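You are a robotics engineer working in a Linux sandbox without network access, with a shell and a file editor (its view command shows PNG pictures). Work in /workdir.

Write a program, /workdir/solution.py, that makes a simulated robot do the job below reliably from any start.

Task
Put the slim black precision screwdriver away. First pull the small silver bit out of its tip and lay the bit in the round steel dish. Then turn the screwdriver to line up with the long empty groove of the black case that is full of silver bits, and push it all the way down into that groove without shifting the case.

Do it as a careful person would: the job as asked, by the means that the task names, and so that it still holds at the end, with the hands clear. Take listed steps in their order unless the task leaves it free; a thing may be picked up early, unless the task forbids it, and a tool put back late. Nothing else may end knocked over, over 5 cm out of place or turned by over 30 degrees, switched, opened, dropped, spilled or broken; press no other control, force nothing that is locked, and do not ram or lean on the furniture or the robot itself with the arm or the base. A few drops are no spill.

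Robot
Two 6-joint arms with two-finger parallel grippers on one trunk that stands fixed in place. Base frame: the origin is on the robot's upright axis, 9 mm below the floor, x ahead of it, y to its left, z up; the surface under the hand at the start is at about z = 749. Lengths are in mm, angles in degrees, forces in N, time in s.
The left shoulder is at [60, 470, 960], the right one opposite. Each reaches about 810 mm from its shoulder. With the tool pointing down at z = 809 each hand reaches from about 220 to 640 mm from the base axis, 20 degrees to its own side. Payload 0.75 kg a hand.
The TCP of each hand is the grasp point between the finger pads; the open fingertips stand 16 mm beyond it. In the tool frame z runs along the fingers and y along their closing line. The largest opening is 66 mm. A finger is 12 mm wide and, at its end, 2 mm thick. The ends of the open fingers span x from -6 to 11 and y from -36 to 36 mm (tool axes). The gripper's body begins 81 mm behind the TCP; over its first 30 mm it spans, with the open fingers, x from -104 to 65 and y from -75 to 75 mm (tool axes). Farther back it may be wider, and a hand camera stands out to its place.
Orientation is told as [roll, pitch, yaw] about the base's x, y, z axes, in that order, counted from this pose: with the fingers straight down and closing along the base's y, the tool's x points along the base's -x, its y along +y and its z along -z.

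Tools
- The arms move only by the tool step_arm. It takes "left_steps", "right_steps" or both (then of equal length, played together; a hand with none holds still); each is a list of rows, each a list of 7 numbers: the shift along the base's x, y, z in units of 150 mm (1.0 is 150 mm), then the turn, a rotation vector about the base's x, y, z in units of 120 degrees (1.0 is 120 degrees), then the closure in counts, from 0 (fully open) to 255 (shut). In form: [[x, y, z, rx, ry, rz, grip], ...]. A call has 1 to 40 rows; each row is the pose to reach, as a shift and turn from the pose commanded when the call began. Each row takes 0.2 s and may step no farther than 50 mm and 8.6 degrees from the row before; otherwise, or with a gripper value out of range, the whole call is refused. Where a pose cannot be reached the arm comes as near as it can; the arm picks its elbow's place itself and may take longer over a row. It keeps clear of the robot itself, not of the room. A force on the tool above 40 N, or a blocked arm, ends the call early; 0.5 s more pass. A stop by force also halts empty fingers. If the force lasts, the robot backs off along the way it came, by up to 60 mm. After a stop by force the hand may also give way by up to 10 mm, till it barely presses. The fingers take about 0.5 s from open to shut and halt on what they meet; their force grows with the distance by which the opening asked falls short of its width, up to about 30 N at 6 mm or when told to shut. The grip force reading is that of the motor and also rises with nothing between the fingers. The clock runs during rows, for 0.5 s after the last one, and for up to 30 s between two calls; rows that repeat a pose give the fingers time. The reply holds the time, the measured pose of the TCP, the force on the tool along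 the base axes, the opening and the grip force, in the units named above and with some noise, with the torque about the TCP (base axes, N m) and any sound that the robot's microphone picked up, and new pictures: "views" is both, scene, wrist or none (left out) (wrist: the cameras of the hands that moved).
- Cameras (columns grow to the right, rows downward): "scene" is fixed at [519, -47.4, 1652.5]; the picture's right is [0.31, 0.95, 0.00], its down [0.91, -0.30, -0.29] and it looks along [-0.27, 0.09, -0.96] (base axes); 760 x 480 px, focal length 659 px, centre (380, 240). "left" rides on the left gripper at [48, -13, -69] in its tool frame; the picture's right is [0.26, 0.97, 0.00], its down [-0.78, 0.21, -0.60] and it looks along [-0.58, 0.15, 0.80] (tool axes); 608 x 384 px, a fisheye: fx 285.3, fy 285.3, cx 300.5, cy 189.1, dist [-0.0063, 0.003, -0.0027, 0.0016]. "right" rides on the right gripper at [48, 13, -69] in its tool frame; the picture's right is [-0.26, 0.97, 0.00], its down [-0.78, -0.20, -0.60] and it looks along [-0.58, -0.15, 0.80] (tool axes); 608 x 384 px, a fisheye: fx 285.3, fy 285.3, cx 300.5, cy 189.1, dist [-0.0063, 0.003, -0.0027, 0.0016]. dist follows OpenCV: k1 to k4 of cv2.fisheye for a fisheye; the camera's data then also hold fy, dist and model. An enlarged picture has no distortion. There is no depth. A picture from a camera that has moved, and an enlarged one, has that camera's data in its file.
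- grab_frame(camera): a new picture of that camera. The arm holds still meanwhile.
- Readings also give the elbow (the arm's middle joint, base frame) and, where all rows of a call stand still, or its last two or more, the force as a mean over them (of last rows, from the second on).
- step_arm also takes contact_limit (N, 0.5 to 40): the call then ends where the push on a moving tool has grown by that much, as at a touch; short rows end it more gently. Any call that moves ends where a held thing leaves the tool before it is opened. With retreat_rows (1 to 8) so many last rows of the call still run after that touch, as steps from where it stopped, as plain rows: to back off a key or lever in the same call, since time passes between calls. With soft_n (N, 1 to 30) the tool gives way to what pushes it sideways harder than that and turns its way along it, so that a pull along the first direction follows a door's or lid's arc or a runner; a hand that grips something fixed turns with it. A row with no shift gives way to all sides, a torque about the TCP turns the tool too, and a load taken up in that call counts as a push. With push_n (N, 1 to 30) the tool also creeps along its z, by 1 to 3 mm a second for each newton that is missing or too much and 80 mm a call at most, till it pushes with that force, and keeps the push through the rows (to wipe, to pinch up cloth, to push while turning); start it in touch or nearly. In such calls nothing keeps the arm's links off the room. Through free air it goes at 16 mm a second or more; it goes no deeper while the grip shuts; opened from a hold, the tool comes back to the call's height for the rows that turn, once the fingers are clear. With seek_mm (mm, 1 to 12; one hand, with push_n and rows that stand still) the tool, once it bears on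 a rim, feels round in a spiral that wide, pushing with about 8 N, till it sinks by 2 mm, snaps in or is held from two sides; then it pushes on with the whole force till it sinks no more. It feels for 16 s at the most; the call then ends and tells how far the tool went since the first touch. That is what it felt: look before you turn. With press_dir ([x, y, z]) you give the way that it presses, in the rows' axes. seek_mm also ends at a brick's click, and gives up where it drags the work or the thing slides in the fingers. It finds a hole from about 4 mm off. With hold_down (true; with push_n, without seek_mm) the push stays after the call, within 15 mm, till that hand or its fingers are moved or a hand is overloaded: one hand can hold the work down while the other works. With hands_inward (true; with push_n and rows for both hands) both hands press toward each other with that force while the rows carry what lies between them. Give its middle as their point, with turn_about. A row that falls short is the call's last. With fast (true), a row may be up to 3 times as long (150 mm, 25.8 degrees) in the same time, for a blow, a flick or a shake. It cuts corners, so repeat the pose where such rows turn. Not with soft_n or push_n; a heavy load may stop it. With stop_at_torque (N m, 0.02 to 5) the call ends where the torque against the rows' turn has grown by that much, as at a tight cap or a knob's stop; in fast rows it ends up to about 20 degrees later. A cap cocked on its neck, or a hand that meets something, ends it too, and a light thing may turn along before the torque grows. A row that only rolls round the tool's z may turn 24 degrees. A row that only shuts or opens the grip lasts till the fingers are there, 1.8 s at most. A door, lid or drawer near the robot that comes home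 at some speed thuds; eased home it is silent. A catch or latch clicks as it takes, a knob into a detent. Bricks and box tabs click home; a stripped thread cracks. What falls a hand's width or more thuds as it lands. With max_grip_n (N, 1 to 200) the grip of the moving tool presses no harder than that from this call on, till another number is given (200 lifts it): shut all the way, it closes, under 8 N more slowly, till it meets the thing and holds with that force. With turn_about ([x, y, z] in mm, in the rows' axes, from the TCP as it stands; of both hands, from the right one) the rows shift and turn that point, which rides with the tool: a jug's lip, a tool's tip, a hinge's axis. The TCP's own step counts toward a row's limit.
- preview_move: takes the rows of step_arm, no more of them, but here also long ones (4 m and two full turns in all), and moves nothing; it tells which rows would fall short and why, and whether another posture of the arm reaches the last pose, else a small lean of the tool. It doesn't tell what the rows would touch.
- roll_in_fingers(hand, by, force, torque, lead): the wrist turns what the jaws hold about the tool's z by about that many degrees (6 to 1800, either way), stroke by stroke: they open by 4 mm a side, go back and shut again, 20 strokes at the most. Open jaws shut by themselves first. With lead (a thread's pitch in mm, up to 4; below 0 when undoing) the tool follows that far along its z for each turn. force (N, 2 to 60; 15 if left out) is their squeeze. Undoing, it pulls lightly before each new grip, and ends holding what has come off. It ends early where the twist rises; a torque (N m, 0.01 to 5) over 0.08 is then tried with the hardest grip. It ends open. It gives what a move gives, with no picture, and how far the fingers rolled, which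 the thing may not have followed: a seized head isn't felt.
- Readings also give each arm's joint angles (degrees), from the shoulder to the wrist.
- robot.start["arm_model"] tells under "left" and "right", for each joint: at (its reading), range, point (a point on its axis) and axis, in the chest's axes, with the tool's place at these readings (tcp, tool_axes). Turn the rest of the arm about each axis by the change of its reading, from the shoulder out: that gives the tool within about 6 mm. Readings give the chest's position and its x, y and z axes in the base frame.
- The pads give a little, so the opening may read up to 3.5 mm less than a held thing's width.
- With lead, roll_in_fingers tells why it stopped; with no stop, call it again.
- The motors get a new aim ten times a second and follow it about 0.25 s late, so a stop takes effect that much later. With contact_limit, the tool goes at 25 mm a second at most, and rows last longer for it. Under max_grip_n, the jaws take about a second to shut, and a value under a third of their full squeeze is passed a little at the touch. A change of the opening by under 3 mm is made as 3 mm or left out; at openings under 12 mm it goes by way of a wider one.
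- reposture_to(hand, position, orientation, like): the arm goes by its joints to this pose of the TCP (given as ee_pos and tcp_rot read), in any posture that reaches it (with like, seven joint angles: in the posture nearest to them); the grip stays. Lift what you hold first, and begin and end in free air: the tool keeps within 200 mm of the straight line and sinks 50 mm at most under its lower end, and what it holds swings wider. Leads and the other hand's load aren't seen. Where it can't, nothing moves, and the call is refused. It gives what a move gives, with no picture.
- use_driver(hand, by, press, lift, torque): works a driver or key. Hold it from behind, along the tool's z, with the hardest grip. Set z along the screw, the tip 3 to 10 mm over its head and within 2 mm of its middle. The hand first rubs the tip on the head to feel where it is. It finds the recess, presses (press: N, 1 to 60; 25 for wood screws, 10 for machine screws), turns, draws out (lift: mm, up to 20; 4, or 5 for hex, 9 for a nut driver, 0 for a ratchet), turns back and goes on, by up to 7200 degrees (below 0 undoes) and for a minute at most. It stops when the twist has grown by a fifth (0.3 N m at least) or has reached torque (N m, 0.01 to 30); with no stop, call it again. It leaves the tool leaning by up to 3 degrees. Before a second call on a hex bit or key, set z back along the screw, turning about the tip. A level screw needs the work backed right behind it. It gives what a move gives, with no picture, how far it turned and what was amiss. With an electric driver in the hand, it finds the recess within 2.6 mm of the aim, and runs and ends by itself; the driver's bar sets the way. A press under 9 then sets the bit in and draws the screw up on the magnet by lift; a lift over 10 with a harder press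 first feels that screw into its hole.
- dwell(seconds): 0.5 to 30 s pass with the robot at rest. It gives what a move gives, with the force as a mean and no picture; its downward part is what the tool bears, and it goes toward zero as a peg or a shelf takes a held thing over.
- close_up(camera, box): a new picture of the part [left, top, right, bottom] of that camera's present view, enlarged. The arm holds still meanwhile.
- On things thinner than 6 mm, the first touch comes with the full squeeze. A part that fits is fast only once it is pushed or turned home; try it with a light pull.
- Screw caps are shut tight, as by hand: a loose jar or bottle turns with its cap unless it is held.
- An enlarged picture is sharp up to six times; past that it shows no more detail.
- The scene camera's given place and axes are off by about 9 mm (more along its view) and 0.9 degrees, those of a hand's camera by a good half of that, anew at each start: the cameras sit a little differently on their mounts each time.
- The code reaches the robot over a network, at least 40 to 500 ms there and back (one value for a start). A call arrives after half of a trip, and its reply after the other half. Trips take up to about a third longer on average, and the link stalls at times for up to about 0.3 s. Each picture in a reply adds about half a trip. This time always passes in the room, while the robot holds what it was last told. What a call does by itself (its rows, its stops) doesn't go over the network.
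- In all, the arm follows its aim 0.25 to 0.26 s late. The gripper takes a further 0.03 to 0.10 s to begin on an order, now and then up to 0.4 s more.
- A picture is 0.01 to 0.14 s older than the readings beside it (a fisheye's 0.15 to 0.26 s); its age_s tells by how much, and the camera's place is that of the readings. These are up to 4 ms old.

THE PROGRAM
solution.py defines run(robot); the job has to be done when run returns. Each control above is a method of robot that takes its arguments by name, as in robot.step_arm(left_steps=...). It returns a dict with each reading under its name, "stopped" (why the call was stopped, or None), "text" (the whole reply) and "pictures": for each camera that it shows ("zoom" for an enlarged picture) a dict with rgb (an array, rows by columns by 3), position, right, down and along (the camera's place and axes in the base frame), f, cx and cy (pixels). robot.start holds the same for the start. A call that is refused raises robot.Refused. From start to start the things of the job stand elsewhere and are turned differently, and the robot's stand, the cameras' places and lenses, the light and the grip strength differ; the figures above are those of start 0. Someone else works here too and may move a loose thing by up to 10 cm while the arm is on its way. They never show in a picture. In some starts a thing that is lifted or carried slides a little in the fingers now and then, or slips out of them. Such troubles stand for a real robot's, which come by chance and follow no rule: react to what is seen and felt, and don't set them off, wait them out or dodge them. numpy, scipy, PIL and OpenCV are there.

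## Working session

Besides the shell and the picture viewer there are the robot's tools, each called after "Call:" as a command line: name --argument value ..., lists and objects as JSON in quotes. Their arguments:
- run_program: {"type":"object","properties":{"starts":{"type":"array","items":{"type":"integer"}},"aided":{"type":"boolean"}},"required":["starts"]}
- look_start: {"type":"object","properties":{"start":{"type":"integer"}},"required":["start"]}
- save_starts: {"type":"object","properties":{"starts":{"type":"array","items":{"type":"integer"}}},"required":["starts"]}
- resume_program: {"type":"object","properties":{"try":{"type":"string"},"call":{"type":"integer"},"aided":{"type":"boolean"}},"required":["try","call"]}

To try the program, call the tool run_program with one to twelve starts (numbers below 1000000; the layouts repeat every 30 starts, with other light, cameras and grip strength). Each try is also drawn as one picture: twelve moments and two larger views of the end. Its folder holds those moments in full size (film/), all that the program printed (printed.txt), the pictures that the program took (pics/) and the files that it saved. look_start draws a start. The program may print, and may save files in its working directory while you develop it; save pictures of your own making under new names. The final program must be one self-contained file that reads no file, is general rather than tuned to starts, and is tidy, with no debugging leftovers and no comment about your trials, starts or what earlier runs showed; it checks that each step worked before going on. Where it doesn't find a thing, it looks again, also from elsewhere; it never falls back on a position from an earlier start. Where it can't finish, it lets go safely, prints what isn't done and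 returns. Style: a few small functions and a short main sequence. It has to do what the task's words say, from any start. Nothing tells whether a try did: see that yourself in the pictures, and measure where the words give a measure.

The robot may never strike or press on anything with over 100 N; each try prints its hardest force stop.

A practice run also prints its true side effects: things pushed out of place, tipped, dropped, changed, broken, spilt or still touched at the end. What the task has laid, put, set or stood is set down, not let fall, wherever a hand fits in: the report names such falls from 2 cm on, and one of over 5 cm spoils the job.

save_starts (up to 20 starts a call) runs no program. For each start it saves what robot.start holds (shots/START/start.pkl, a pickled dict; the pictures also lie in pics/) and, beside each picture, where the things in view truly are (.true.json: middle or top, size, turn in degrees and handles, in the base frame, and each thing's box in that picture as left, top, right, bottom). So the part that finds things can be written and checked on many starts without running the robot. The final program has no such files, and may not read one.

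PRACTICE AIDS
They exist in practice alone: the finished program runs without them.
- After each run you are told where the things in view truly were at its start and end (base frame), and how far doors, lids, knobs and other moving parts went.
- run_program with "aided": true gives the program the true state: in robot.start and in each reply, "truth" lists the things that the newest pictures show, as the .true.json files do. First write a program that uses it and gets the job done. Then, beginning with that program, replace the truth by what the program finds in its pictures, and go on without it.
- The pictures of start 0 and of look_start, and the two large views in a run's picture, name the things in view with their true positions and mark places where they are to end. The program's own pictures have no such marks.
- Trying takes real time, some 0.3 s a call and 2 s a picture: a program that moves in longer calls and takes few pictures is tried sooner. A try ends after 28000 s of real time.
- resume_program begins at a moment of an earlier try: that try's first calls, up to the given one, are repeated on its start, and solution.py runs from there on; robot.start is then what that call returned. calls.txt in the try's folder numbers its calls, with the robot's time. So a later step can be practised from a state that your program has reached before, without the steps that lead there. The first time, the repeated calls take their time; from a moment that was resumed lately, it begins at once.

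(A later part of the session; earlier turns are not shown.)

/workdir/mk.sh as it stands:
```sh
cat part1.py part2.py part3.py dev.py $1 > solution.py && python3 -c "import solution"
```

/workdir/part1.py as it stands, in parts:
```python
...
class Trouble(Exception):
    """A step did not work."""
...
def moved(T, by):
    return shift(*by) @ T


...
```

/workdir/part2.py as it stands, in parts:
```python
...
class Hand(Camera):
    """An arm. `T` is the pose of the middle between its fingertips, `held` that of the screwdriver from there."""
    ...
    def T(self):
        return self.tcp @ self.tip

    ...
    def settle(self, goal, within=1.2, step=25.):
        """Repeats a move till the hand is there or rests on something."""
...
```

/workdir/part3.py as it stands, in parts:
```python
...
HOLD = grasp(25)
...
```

```bash
cd /workdir && sed -n 1,330p part3.py
```

```text
# ---------------------------------------------------------------- finding things

GOOD_FIT = .62
OVER_CASE = shift(-20, 0, 120) @ pitched(0)


class Job:
    """The cameras and hands, and what is known of the things."""

    def __init__(self, robot):
        self.scene, self.left, self.right = Camera(robot, 'scene'), Hand(robot, 'left'), Hand(robot, 'right')
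        self.robot, self.hands = robot, (self.left, self.right)
        self.right.other, self.left.other = self.hands
        self.places = {}        # where each thing was last seen
        self.spot = None        # a bare place on the table to work over
        self.bare_case = None   # the case's pose for the scene camera, and a picture of it without the screwdriver
        self.pinch = PINCH      # where the left hand is to take the bit
        self.bit_last = None    # where the left hand last had the bit
        self.laid = False       # whether the screwdriver is taken to be in the groove


def picture(camera, thing, T=None, margin=0):
    """The camera's whole view, or a close one of the thing at a pose."""
    view = camera.look(None if T is None else np.vstack(placed(T, thing.shape)), margin)
    if camera.held is not None and thing is not DRIVER:
        view.hidden |= view.cover(placed(camera.T @ camera.held, DRIVER.shape), 8)
    return view


def find(camera, thing, expected=()):
    """Searches a camera's whole view for the thing, then the places where it is expected; None if it is not there."""
    fits = [(None, .7)]
    for guess in [*candidates(picture(camera, thing), thing, camera.table), *expected]:
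        view = picture(camera, thing, guess, 25)
        ray = guess[:3, 3] - view.pose[:3, 3]
        fits += [fit_thing(view, thing, moved(guess @ pose(rot('z', turn)), ray * rise / ray[2]), 12)
                 for turn in ((0,) if thing is DISH else (0, 180)) for rise in (0, -22, 22)]
        if best(fits)[1] > .82:
            break
    return best(fits)[0]


def track(hand, thing, seen, doubt):
    """Measures the thing again where it was seen."""
    view = picture(hand, thing, seen, 12 + doubt)
    T, quality = best(fit_thing(view, thing, moved(seen, rise * doubt * UP), doubt) for rise in (0, .6, -.6))
    if quality < thing.least_fit:
        raise Trouble(f'the {thing.name} is no longer where the {hand.name} hand saw it')
    return T


def locate(job, thing):
    """Roughly where the thing lies: as last seen, else by the scene camera, else by the hands' cameras."""
    if thing.name not in job.places:
        park(*job.hands)
        T = find(job.scene, thing)
        for hand in job.hands:
            for side in (250, 50):
                if T is None:
                    hand.move(shift(320, -side * hand.sign, hand.table + 150) @ pitched(0), 45)
                    T = find(hand, thing)
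            park(hand)
        if T is None:
            raise Trouble(f'the {thing.name} is nowhere to be seen')
        job.places[thing.name] = T
    return job.places[thing.name]


def sight(job, hand, thing, viewpoint):
    """Finds the thing with the hand's camera, from a viewpoint in the thing's frame or from others near it."""
    expected = level(locate(job, thing), hand.table + thing.origin)
    for aside, rise in ((0, 0), (-50, 30), (50, 70)):
        goal = hand.within_reach(moved(expected @ viewpoint @ shift(y=aside), rise * UP))
        hand.settle(goal, 10, 25 if hand.loaded else 45)
        T = find(hand, thing, [expected])
        if T is not None:
            job.places[thing.name] = T
            return T
    del job.places[thing.name]
    raise Trouble(f'the {hand.name} hand does not see the {thing.name}')


def approach(hand, thing, seen, stations):
    """Goes through poses given in the thing's frame and measures the thing anew at each."""
    for station in stations:
        before, goal = hand.T, seen @ station
        hand.settle(shift(max(hand.cramp(goal), 0)) @ goal, 1 + apart(station, stations[-1]) / 15)
        seen = track(hand, thing, seen, min(2 + apart(hand.T, before) / 8, 15))
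    return seen


# ---------------------------------------------------------------- handling the screwdriver

def rise(hand):
    """Brings the hand up clear of everything on the table."""
    missing = hand.table + 90 - hand.T[2, 3]
    if missing > 25:
        hand.move(hand.within_reach(moved(hand.T, missing * UP)))


def park(*hands):
    """Takes hands aside; with a load they stay over the table."""
    for hand in hands:
        x, y, height = (340, 330, 100) if hand.loaded else (250, 510, 200)
        goal = shift(x, -y * hand.sign, hand.table + height) @ pitched(25 if hand.held is not None else 0)
        if apart(goal, hand.T) > 40:
            rise(hand)
            hand.move(goal, 25 if hand.loaded else 45)


def grasp(pitch, roll=0, turn=0, along=-8):
    """The fingertips' pose on the screwdriver, in its frame."""
    depth = DRIVER_RADIUS - 5 * np.sin(np.radians(abs(pitch) + abs(roll)))
    return pose(rot('xz', [roll, turn]), (along, 0, 0)) @ shift(z=-depth) @ pitched(pitch)


HOLD = grasp(25)
PINCH = shift(SOCKET + 4.5, 0, -4.5) @ pitched(-48)


def near_hold(hand):
    hold = inv(hand.held)
    return 9 < hand.gap < 14 and apart(hold, HOLD) < 14 and norm(turn_between(hold, HOLD)) < 14


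def holds_well(hand):
    """Measures how the screwdriver sits in the hand; against black only its cap shows."""
    view = picture(hand, DRIVER, hand.T @ hand.held, 15)
    slid, (cap_fit,) = fit(view, hand.T @ hand.held, [cap_edge(view)], (8, .3, .1, .01, .01, .01))
    T, quality = fit_driver(view, slid, (4, .8, 2, 1, 4, 1))
    note('held q', cap_fit, quality, hand.gap, (inv(slid) @ hand.T)[:3, 3], (inv(T) @ hand.T)[:3, 3], turn_between(pitched(25), inv(T) @ hand.T))
    if quality > .8 or cap_fit > .55:
        hand.held = inv(hand.T) @ (T if quality > .8 else slid)
    return max(quality, cap_fit) > .5 and near_hold(hand)


def hold_out(job):
    """Brings the screwdriver over the bare spot, where it shows well; tells whether it sits well in the hand."""
    right = job.right
    right.settle(pose(rot('z', 75), (*job.spot[:2], right.table + 75)) @ inv(right.held), 3)
    return holds_well(right)


def lift_driver(hand, hold):
    hand.grip(0)
    if not 5.5 < hand.gap < 14:
        hand.grip(26)
        raise Trouble(f'the {hand.name} hand missed the screwdriver')
    hand.held = inv(hold)
    hand.move(moved(hand.T, 45 * UP))


def pick_up(job, hand, hold):
    park(hand.other)
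    hand.grip(66)
    seen = sight(job, hand, DRIVER, pose(rot('z', heading(hold @ pitched(0)))) @ shift(-75, 0, 115) @ pitched(8))
    if hand.strain(seen @ hold) > 35:
        raise Trouble(f'the {hand.name} hand cannot reach the screwdriver')
    del job.places[DRIVER.name]
    hand.grip(26)
    seen = approach(hand, DRIVER, seen, [hold @ shift(z=-distance) for distance in (65, 25)])
    hand.touch_down(seen @ hold, 6, 18)
    note('at grasp', (inv(seen) @ hand.T)[:3, 3], 'want', hold[:3, 3], hand.force)
    hand.table = hand.T[2, 3] - 2
    lift_driver(hand, hold)


def put_down(job, hand):
    """Sets the screwdriver down on the bare spot, turned to suit this hand and the right one."""
    park(hand.other)
    middle = (*job.spot[:2], hand.table + DRIVER_RADIUS)
    driver = min((pose(rot('z', turn), middle) for turn in (20, 40, 0, 60, -20, 80)),
                 key=lambda T: hand.strain(T @ inv(hand.held)) + job.right.strain(T @ HOLD @ shift(z=-25)))
    place = hand.within_reach(driver @ inv(hand.held))
    hand.move(moved(place, max(50, (hand.T - place)[2, 3]) * UP))
    hand.touch_down(place, 18, 30)
    job.places[DRIVER.name], hand.held = hand.T @ hand.held, None
    hand.grip(26)
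    park(hand)


def clear_of_case(T, gap=21):
    """Whether the fingers fit at this pose in the case's frame."""
    tips, roots = (np.vstack(fingers(gap, [section])) for section in FINGER_END)
    points = apply(T, np.linspace(tips, roots, 16))
    return np.all(points[..., 2] > relief(points) - 2.5)


def nudge(hand, start, end):
    """Pushes with shut fingertips from one pose to another."""
    hand.grip(0)
    for T, height in ((start, 25), (start, 0), (end, 0), (end, 25)):
        hand.settle(moved(T, height * UP), 1.3 + height / 10, 25 if height else 5)
        if hand.pressing:
            raise Trouble(f'the {hand.name} hand has come down on something')


def holds_by_case(driver):
    """The fingertips' poses, in the case's frame, that get round the screwdriver, each with how awkward it is."""
    for pitch, roll, turn, along in product((0, 15, -15), (0, 20, -20), (0, 180), range(-48, 52, 4)):
        hold = level(driver, apply(driver, rot('z', turn) @ (along, 0, 0))[2]) @ grasp(pitch, roll, turn, along)
        room = sum(all(clear_of_case(shift(x, y) @ hold) for x in (-by, by) for y in (-by, by)) for by in (3, 5, 7, 9))
        if room:
            yield hold, abs(along) + abs(roll) + abs(pitch) / 2 + hold[2, 3] + inv(hold)[0, 3] / 10 - 15 * room


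def free_driver(job):
    """If the screwdriver has fallen on the case or against it, brings it to the bare spot."""
    park(*job.hands)
    right, (scene_case, before) = job.right, job.bare_case
    driver = driver_by_case(before, picture(job.scene, CASE, scene_case, 110), scene_case)
    note('by case', None if driver is None else (driver[:3, 3], round(heading(driver)), driver[2, 0].round(2)))
    truth(job.robot, 'scene')
    if driver is None or all(clear_of_case(level(driver, DRIVER_RADIUS) @ shift(x, y) @ HOLD)
                             for x in (-50, 0, 50) for y in (-8, 8)):
        return
    if abs(driver[0, 3] - GROOVE_X) < 5 and abs(driver[1, 3]) < 20 and abs(driver[0, 0]) < .15:
        job.laid = True
        raise Trouble('the screwdriver has fallen into the groove')
    right.grip(50)
    case, holds = sight(job, right, CASE, OVER_CASE), list(holds_by_case(driver))
    if not holds:
        push_past_corner(right, case, driver)
        raise Trouble('the screwdriver lay too close to the case to be gripped')
    hold, _ = min(holds, key=lambda choice: choice[1] + 3 * right.strain(case @ choice[0]))
    note('rescue hold', (inv(driver) @ hold)[:3, 3], turn_between(pitched(0), inv(level(driver, 0)) @ hold))
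    case = sight(job, right, CASE, pose(hold[:3, :3]) @ shift(30, 0, -125))
    right.grip(21)
    for distance in (70, 35):
        with suppress(Trouble):
            case = approach(right, CASE, case, [hold @ shift(z=-distance)])
    room = max(depth for depth in (0, 3, 6, 9) if clear_of_case(moved(hold, -depth * UP)))
    right.touch_down(case @ hold, 9, room + 3, must_touch=False)
    lift_driver(right, inv(driver) @ hold)
    put_down(job, right)


def push_past_corner(hand, case, driver):
    """Pushes the screwdriver lengthwise till one end stands out beyond the case, keeping 6 mm off the wall."""
    middle, axis = driver[:3, 3], level(driver, 0)[:3, 0]
    axis, outward = (way * np.copysign(1, way @ middle) for way in (axis, np.cross(UP, axis)))
    across = pose(rot('z', (heading(driver) % 180) - 90), middle) @ pitched(0)
    path = [moved(across, -distance * axis) for distance in range(68, 9, -2)]
    aside = 2 + sum(not all(clear_of_case(moved(T, by * outward), 0) for T in path) for by in range(-4, 8))
    start, end = (moved(T, aside * outward) for T in (path[0], path[-1]))
    note('push', aside, start[:3, 3], end[:3, 3])
    for height in (60, 30):
        with suppress(Trouble):
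            case = approach(hand, CASE, case, [moved(start, height * UP + 18 * axis)])
    nudge(hand, case @ start, case @ end)


def take_driver(job):
    """Gets the screwdriver into the right hand; if that cannot grip it well, it is moved to the bare spot first."""
    right = job.right
    for hand in job.hands:
        if hand.held is not None:
            if hand is right and near_hold(hand) and hold_out(job):
                return
            put_down(job, hand)
    if DRIVER.name not in job.places:
        free_driver(job)
    driver = level(locate(job, DRIVER), right.table)
    if right.strain(driver @ HOLD) > 8:
        choices = [(hand, grasp(*angles), hand.strain(driver @ grasp(*angles)) + abs(angles[1]) + angles[2] / 10)
                   for angles in product((25, 35, 5, -15), (0, 18, -18), (0, 180)) for hand in job.hands]
        hand, hold, _ = min(choices, key=lambda choice: choice[2])
        note('handover', hand.name, turn_between(pitched(0), hold), _)
        pick_up(job, hand, hold)
        put_down(job, hand)
    pick_up(job, right, HOLD)
    if not hold_out(job):
        raise Trouble('the screwdriver sits badly in the fingers')


# ---------------------------------------------------------------- handling the bit

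def face_tip(job):
    """Brings the left hand before the screwdriver's tip and returns the screwdriver's pose as that hand sees it."""
    left, right = job.hands
    driver = right.T @ right.held
    if not left.loaded:
        left.grip(18)
    if apart(left.T, driver @ PINCH) > 150:
        left.move(moved(driver @ PINCH @ shift(z=-90), 60 * UP), 45)
    left.settle(driver @ PINCH @ shift(z=-80), 3)
    view = picture(left, FRONT, driver, 40)
    seen, quality = best(fit_thing(view, FRONT, driver @ shift(x, y), 15) for x in (0, -20, 20) for y in (0, -20, 20))
    if quality < GOOD_FIT:
        raise Trouble('the left hand does not see the tip of the screwdriver')
    return seen


def over_dish(job):
    """Brings the left hand over the dish; returns the pose of its fingertips on the dish's floor."""
    left, right = job.hands
    dish = locate(job, DISH)
    too_near = 170 - norm((dish - right.T)[:2, 3])
    if too_near > 10:
        right.move(moved(right.T, too_near * rot('z', 75) @ (-1, 0, 0)))
    x, y, _ = dish[:3, 3] - left.shoulder
    floor = pose(rot('z', np.degrees(np.arctan2(y, x)) + 120), DISH_FLOOR * UP) @ pitched(-30)
    dish = sight(job, left, DISH, floor @ shift(-12, 0, -60))
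    dish = approach(left, DISH, dish, [floor @ shift(z=-42)])
    left.table = dish[2, 3]
    return dish @ floor


def look_for_bit(hand, place, reach, on_wood=True):
    return lying_bit(hand.look(np.array([place]), reach + 15), place, reach, on_wood)


def bit_in_dish(job, floor):
    for backed in ((-25, 0, -60), (-20, 30, -80)):
        job.left.move(floor @ shift(*backed))
        dish = track(job.left, DISH, level(floor, floor[2, 3] - DISH_FLOOR), 10)
        if look_for_bit(job.left, apply(dish, (DISH_FLOOR + 2) * UP), 35, on_wood=False) is not None:
            return True
    return False


def search_table(job):
    """Looks for the bit around where the left hand lost it, facing the dish to see under its rim."""
    left, dish = job.left, locate(job, DISH)
    park(job.right)
    for offset in ((0, 0), (0, -70), (70, 0), (-70, 0), (0, 70), (90, -90), (-90, -90), (90, 90), (-90, 90)):
        place = np.append(job.bit_last[:2, 3] + offset, left.table + 2)
        x, y, _ = dish[:3, 3] - place
```

```bash
cd /workdir && sed -n 331,800p part3.py
```

```text
        facing = pose(rot('z', np.clip(np.degrees(np.arctan2(y, x)), -80, 80)), place)
        left.settle(left.within_reach(facing @ shift(0, 0, 110) @ pitched(0)), 10, 45)
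        bit = look_for_bit(left, place, 65)
        if bit is not None:
            return bit


def bit_grasp(job, bit):
    """The fingertips' pose on the table: along the bit, or askew where the dish or the arm demands it."""
    def cost(T):
        at_rim = apply(T, [(-9, 25, -30), (-9, -25, -30), (-9, 0, -30), (11, 25, -30), (11, -25, -30), (22, 0, -30)])
        room = norm((at_rim - locate(job, DISH)[:3, 3])[:, :2], axis=1).min() - DISH_RADIUS
        return job.left.strain(T) + max(8 - room, 0) + 25 * (T[:3, 1] @ bit[:3, 0]) ** 2 + 5 * abs(T[2, 0])

    return min((level(bit, job.left.table) @ pose(rot('z', turn)) @ pitched(pitch)
                for turn in range(0, 360, 15) for pitch in (0, 15)),
               key=lambda T: cost(T) + norm(turn_between(job.left.T, T)) / 40)


def pick_up_bit(job, bit):
    """A first touch short of the bit gives the table's height, and with that the bit's exact place."""
    left = job.left
    left.grip(24)
    for height, short, doubt in ((45, 20, 18), (24, 0, 6)):
        left.settle(moved(bit_grasp(job, bit), height * UP), 2)
        bit = look_for_bit(left, level(bit, left.table + 2)[:3, 3], 25)
        if bit is None:
            raise Trouble('the left hand lost sight of the bit')
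        left.touch_down(bit_grasp(job, bit) @ shift(short), doubt, doubt + 15)
        left.table = left.T[2, 3]
        truth(left.robot, 'left')
    left.grip(14)
    left.grip(0)
    if not left.loaded or left.gap > 5:
        left.grip(24)
        raise Trouble('the left hand missed the bit')
    left.move(moved(left.T, 55 * UP) @ shift(15))


# ---------------------------------------------------------------- the steps

def measure_fingers(job):
    """Each hand looks at its fingertips against the table, at several places if they do not show well."""
    park(*job.hands)
    for hand in job.hands:
        results = []
        for x, side in ((310, 370), (310, 60), (330, 280), (300, 150)):
            hand.move(shift(x, -side * hand.sign, hand.table + 85) @ pitched(0), 45)
            results.append(hand.find_fingertips())
            note('tips', hand.name, results[-1][0][:3, 3], results[-1][1])
            if best(results)[1] > .85:
                break
        park(hand)
        if best(results)[1] < GOOD_FIT:
            raise Trouble(f'the {hand.name} hand does not make out its fingertips')
        hand.tip = best(results)[0]


def look_around(job):
    """The scene camera's place is less sure than a hand's, so it is shifted till the two agree on the case."""
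    by_hand = sight(job, job.right, CASE, OVER_CASE)
    job.places.clear()
    error = (by_hand - locate(job, CASE))[:3, 3] * (1, 1, 0)
    job.scene.offset += error
    job.places[CASE.name] = moved(job.places[CASE.name], error)
    driver, case, _ = (locate(job, thing) for thing in (DRIVER, CASE, DISH))
    job.bare_case = case, picture(job.scene, CASE, case, 110)
    job.spot = bare_spot(job.scene.look(), job.scene.table, driver)
    note('scene error', error, 'spot', job.spot)


def pull_bit(job):
    """Done when the bit is held clear of the socket, or the socket is seen empty."""
    take_driver(job)
    left, pinch = job.left, job.pinch
    seen = approach(left, FRONT, face_tip(job), [pinch @ shift(z=-40)])
    if job.bit_last is not None and (left.loaded or socket_empty(picture(left, FRONT, seen, 12), seen)):
        return
    seen = approach(left, FRONT, seen, [pinch @ shift(z=-18), pinch])
    if apart(seen @ pinch, left.T) > 1.5:
        seen = approach(left, FRONT, seen, [pinch])
    note('at pinch', (inv(seen) @ left.T)[:3, 3], 'want', pinch[:3, 3])
    job.bit_last, left.table = left.T, seen[2, 3] - 75
    left.grip(0)
    note('pinched', left.gap)
    on_socket = left.gap > 5
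    if on_socket:
        left.grip(18)
    left.move(moved(left.T, 28 * seen[:3, 0]), 3, touching=True)
    seen = track(left, FRONT, seen, 6)
    note('pulled', left.gap, (inv(seen) @ left.T)[:3, 3])
    held_clear = left.loaded and apart(seen @ pinch, left.T) > 15
    if not held_clear and not socket_empty(picture(left, FRONT, seen, 12), seen):
        job.pinch = shift(2 if on_socket else -1) @ PINCH
        left.grip(18)
        left.move(left.T @ shift(z=-80))
        raise Trouble('the bit did not come out')


def lay_bit(job):
    """Done when the bit is seen in the dish, or has left the fingers inside it and lies nowhere around."""
    left = job.left
    if not left.loaded:
        left.grip(18)
        floor = over_dish(job)
        if bit_in_dish(job, floor):
            return
        bit = search_table(job)
        if bit is None and apart(job.bit_last, floor) < 60:
            return
        if bit is None:
            raise Trouble('the bit is neither in the dish nor on the table')
        pick_up_bit(job, bit)
    floor = over_dish(job)
    left.touch_down(floor, 12, 24)
    note('in dish', left.gap, (left.T - floor)[:3, 3])
    job.bit_last = left.T
    left.grip(14)
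    if not bit_in_dish(job, floor):
        raise Trouble('the bit is not seen in the dish')


def lay_driver(job):
    """The fingers do not fit into the groove, so they let go at its mouth, just clear of the case."""
    park(job.left)
    take_driver(job)
    right = job.right
    mouth = shift(GROOVE_X, 0, CASE_HEIGHT + DRIVER_RADIUS) @ pose(rot('z', 90)) @ shift(-1.5, 1, 4.5)
    case = sight(job, right, CASE, mouth @ shift(-53, -25, 82) @ inv(right.held))
    for offset in ((-33, -14, 45), (-13, -5, 25), (0, 0, 9)):
        case = approach(right, CASE, case, [mouth @ shift(*offset) @ inv(right.held)])
    truth(job.robot, 'right', inv(case @ mouth) @ right.T @ right.held)
    job.places[CASE.name] = case
    if not holds_well(right):
        raise Trouble('the screwdriver has shifted in the fingers')
    right.settle(case @ mouth @ inv(right.held), 1, 4)
    truth(job.robot, 'right', inv(case @ mouth) @ right.T @ right.held)
    right.held, job.laid = None, True
    right.grip(17)
    truth(job.robot, 'right')
    rise(right)


def stow_driver(job):
    """Pushes on the screwdriver with both fingertips; their height tells whether it is all the way down."""
    if not job.laid:
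        lay_driver(job)
    right = job.right
    right.grip(50)
    case, groove = sight(job, right, CASE, OVER_CASE), shift(GROOVE_X, 0, CASE_HEIGHT)
    push = groove @ pitched(min((0, 10, 20), key=lambda lean: right.strain(case @ groove @ pitched(lean)) + lean))
    note('lean', turn_between(pitched(0), push), right.stretch(case @ push))
    case = approach(right, CASE, case, [shift(z=height) @ push for height in (45, 22)])
    right.touch_down(case @ push, 15, 21)
    touched = right.T
    note('felt', (inv(case) @ right.T)[:3, 3], right.force)
    truth(job.robot, 'right')
    if not -5 < (inv(case) @ touched - push)[2, 3] < 10.5:
        job.laid = False
        raise Trouble('the screwdriver is not in the groove')
    right.move(right.lowered(touched, 13), 4, touching=True)
    stands_out = (inv(case) @ right.T - push)[2, 3]
    note('pushed', (inv(case) @ right.T)[:3, 3], right.force)
    right.move(right.lowered(touched, -4), 4, touching=True)
    truth(job.robot, 'right')
    if stands_out > 3.5:
        right.move(case @ shift(z=25) @ push)
        for end in (-1, 1):
            nudge(right, *(case @ shift(y=end * along, z=3.5) @ push for along in (85, 56)))
        raise Trouble('an end of the screwdriver lay on the rim')


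# ---------------------------------------------------------------- the main sequence

def recover(job):
    """After a step went wrong: notes what has left the hands and lifts them clear."""
    reply = job.robot.dwell(seconds=1)
    for hand in job.hands:
        hand.read(reply)
        if hand is job.left and hand.closure == 255 and hand.held is None:
            job.bit_last = hand.T
        if hand.closure == 255 and not hand.loaded:
            hand.held = None
            hand.grip(4)
        with suppress(Trouble):
            rise(hand)


def persist(step, job, tries):
    """Repeats a step till it works; tells whether it did."""
    for _ in range(tries):
        try:
            step(job)
            return True
        except (Trouble, job.robot.Refused, ValueError, cv2.error) as trouble:
            print(f'{step.__name__}: {trouble}')
            recover(job)
    return False


def clear_hands(job):
    """Sets down whatever the hands still hold and takes them aside."""
    for hand in reversed(job.hands):
        with suppress(Trouble, job.robot.Refused):
            if hand.held is not None:
                put_down(job, hand)
            elif hand.loaded:
                place = shift(job.spot[0], job.spot[1] + 40, hand.table) @ pitched(0)
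                hand.move(moved(place, 70 * UP))
                hand.touch_down(place, 18, 30)
                hand.grip(14)
            park(hand)


def run(robot):
    job = Job(robot)
    steps = [(measure_fingers, 3, 'measure the fingertips'), (look_around, 3, 'find the things'),
             (pull_bit, 16, 'pull the bit out'), (lay_bit, 10, 'lay the bit in the dish'),
             (stow_driver, 20, 'push the screwdriver into the groove')]
    while steps and persist(steps[0][0], job, steps[0][1]):
        note('== done', steps[0][0].__name__)
        steps.pop(0)
    clear_hands(job)
    if steps:
        print('Not done: ' + '; '.join(words for _, _, words in steps))
```

```bash
cd /workdir && cat dev.py && cat > hook4.py <<'EOF'
# practice only: the first laying lets the screwdriver go beside the case's near wall
_lay, _grip, _todo = lay_driver, Hand.grip, [1]
def _g(self, gap):
    if gap == 17 and _todo:
        _todo.pop()
        side = (self.T @ inv(HOLD))[:3, 1] * (1, 1, 0)
        self.settle(moved(self.T, (25 + self.T[0, 3] * 7 % 6) * side / norm(side)))
        _grip(self, 17)
        raise Trouble('forced drop by the wall')
    _grip(self, gap)
Hand.grip = _g
def lay_driver(job):
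    try: _lay(job)
    except Trouble as t:
        if 'forced' in str(t): job.laid = False
        raise
_persist = persist
def persist(step, job, tries): return _persist(step, job, min(tries, 8))
EOF
sh mk.sh hook4.py; grep -n "GROOVE_X\|CASE_HEIGHT =\|CASE_" part1.py | head -30
```

```text
# ---------------- development only
import pickle as _pickle, traceback as _tb
np.set_printoptions(precision=1, suppress=True, linewidth=170)
_LOG, _PICS, _CALLS = [], [], [0]
import builtins as _b, io as _io
_NOTES = _io.StringIO()
def _p(*a): _b.print(*a, file=_NOTES)
def print(*a): _b.print('[%d]' % _CALLS[0], *[str(x)[:900 if 'Traceback' in str(x) or 'File' in str(x) else 110] for x in a]); _p('[%d] PRINT' % _CALLS[0], *a)
def note(*a): _p('[%d]' % _CALLS[0], *[round(float(x), 2) if isinstance(x, float) else x for x in a])
def truth(robot, cam, seen=None):
    if 'truth' not in robot._r.start: return
    r = robot.grab_frame(camera=cam); ts = r.get('truth', [])
    g = [t for t in ts if t['name'] == 'bit case groove']; d = [t for t in ts if 'precision' in t['name']]
    if g and d and cam != 'left':
        G = pose(rot('z', (g[0]['yaw'] - 90) % 180), g[0]['top'])
        t = apply(inv(G), d[0]['centre']) + (0, 0, 7)
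        note('TRUE', t, d[0]['tilt'], 'groove', np.array(g[0]['top'][:2] + [g[0]['yaw']]), *(() if seen is None else ('seen-true', seen[:3, 3] + (0, 0, 28.5) - t)))
    else: note('TRUE', [(t['name'][:9], t.get('centre', t.get('top')), t.get('tilt')) for t in ts if 'precision' in t['name'] or 'dish' in t['name'] or ('bit' in t['name'] and 'case' not in t['name'] and t['size'][2] < 24 and t.get('tilt', 0) > 45)])
_init = View.__init__
def _view(self, picture):
    _init(self, picture); self.n = len(_PICS); _PICS.append(dict(pic=dict(picture), call=_CALLS[0]))
View.__init__ = _view
_fit_thing = fit_thing
def fit_thing(view, thing, guess, doubt, *a, **k):
    T, q = _fit_thing(view, thing, guess, doubt, *a, **k)
    _LOG.append(dict(n=view.n, hidden=np.packbits(view.hidden), thing=thing.name, guess=guess, doubt=doubt, T=T, q=q))
    if doubt not in (12, 15) or q > .6: _p('   #%d %s d%.0f q%.2f' % (view.n, thing.name[:5], doubt, q), T[:3, 3], (T - guess)[:3, 3], turn_between(guess, T))
    return T, q
_fit_driver = fit_driver
def fit_driver(view, guess, doubts, *a):
    T, q = _fit_driver(view, guess, doubts, *a)
    if doubts[0] != doubts[1]: _LOG.append(dict(n=view.n, hidden=np.packbits(view.hidden), thing='screwdriver', guess=guess, doubt=doubts, T=T, q=q)); _p('   #%d in hand' % view.n)
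    return T, q
class _Robot:
    def __init__(s, r):
        s._r = r
        if len(r.start.get('pictures', {})) < 3:
            s.start = dict(r.dwell(seconds=.5)); s.start['pictures'] = {c: r.grab_frame(camera=c)['pictures'][c] for c in ('scene', 'left', 'right')}
    def __getattr__(s, k):
        f = getattr(s._r, k)
        if k in ('start', 'Refused'): return f
        def g(**kw):
            r = f(**kw); _CALLS[0] += 1
            _LOG.append(dict(call=_CALLS[0], fn=k, kw=kw, r={a: b for a, b in r.items() if a != 'pictures'}))
            for l in r.get('text', '').split('\n'):
                if any(w in l for w in ('sound', 'heard', 'click', 'thud', 'microphone')): note('SOUND', l)
            if r.get('stopped'): note('STOPPED', r['stopped'])
            return r
        return g
_run = run
def run(robot):
    try: _run(_Robot(robot))
    except Exception: print(_tb.format_exc()[-900:])
    finally:
        for p in _PICS: p['pic']['rgb'] = cv2.imencode('.jpg', np.ascontiguousarray(p['pic']['rgb'][..., ::-1]), [cv2.IMWRITE_JPEG_QUALITY, 97, cv2.IMWRITE_JPEG_SAMPLING_FACTOR, cv2.IMWRITE_JPEG_SAMPLING_FACTOR_444])[1]
        open('notes.txt', 'w').write(_NOTES.getvalue())
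        _pickle.dump(dict(log=_LOG, pics=_PICS), open('log.pkl', 'wb'))

112:GROOVE_X, CASE_HEIGHT = -35.8, 20.
114:CASE_TOP = slab(53, 65, 7, [CASE_HEIGHT - 2.5, CASE_HEIGHT - 2])
115:GROOVE = slab(7.6, 61, 5, [CASE_HEIGHT], GROOVE_X)
129:CASE = Thing('case', slab(53, 65, 7, [0, CASE_HEIGHT]), 0., 12., .68)
136:    return np.select([(abs(x - 14.5) < 32) & (y < 55), (abs(x - GROOVE_X) < 8) & (y < 60), (abs(x) < 53) & (y < 65)],
137:                     [35., 7., CASE_HEIGHT])
342:    top = Part(CASE_TOP, cv2.erode(cv2.medianBlur(colourfulness(view), 5), None), .035)
397:    points = np.dstack([x, y, 0 * x + CASE_HEIGHT])
413:            return resting(moved(driver, (eye - middle) * (resting(driver)[2, 3] - CASE_HEIGHT) / eye[2]))
```

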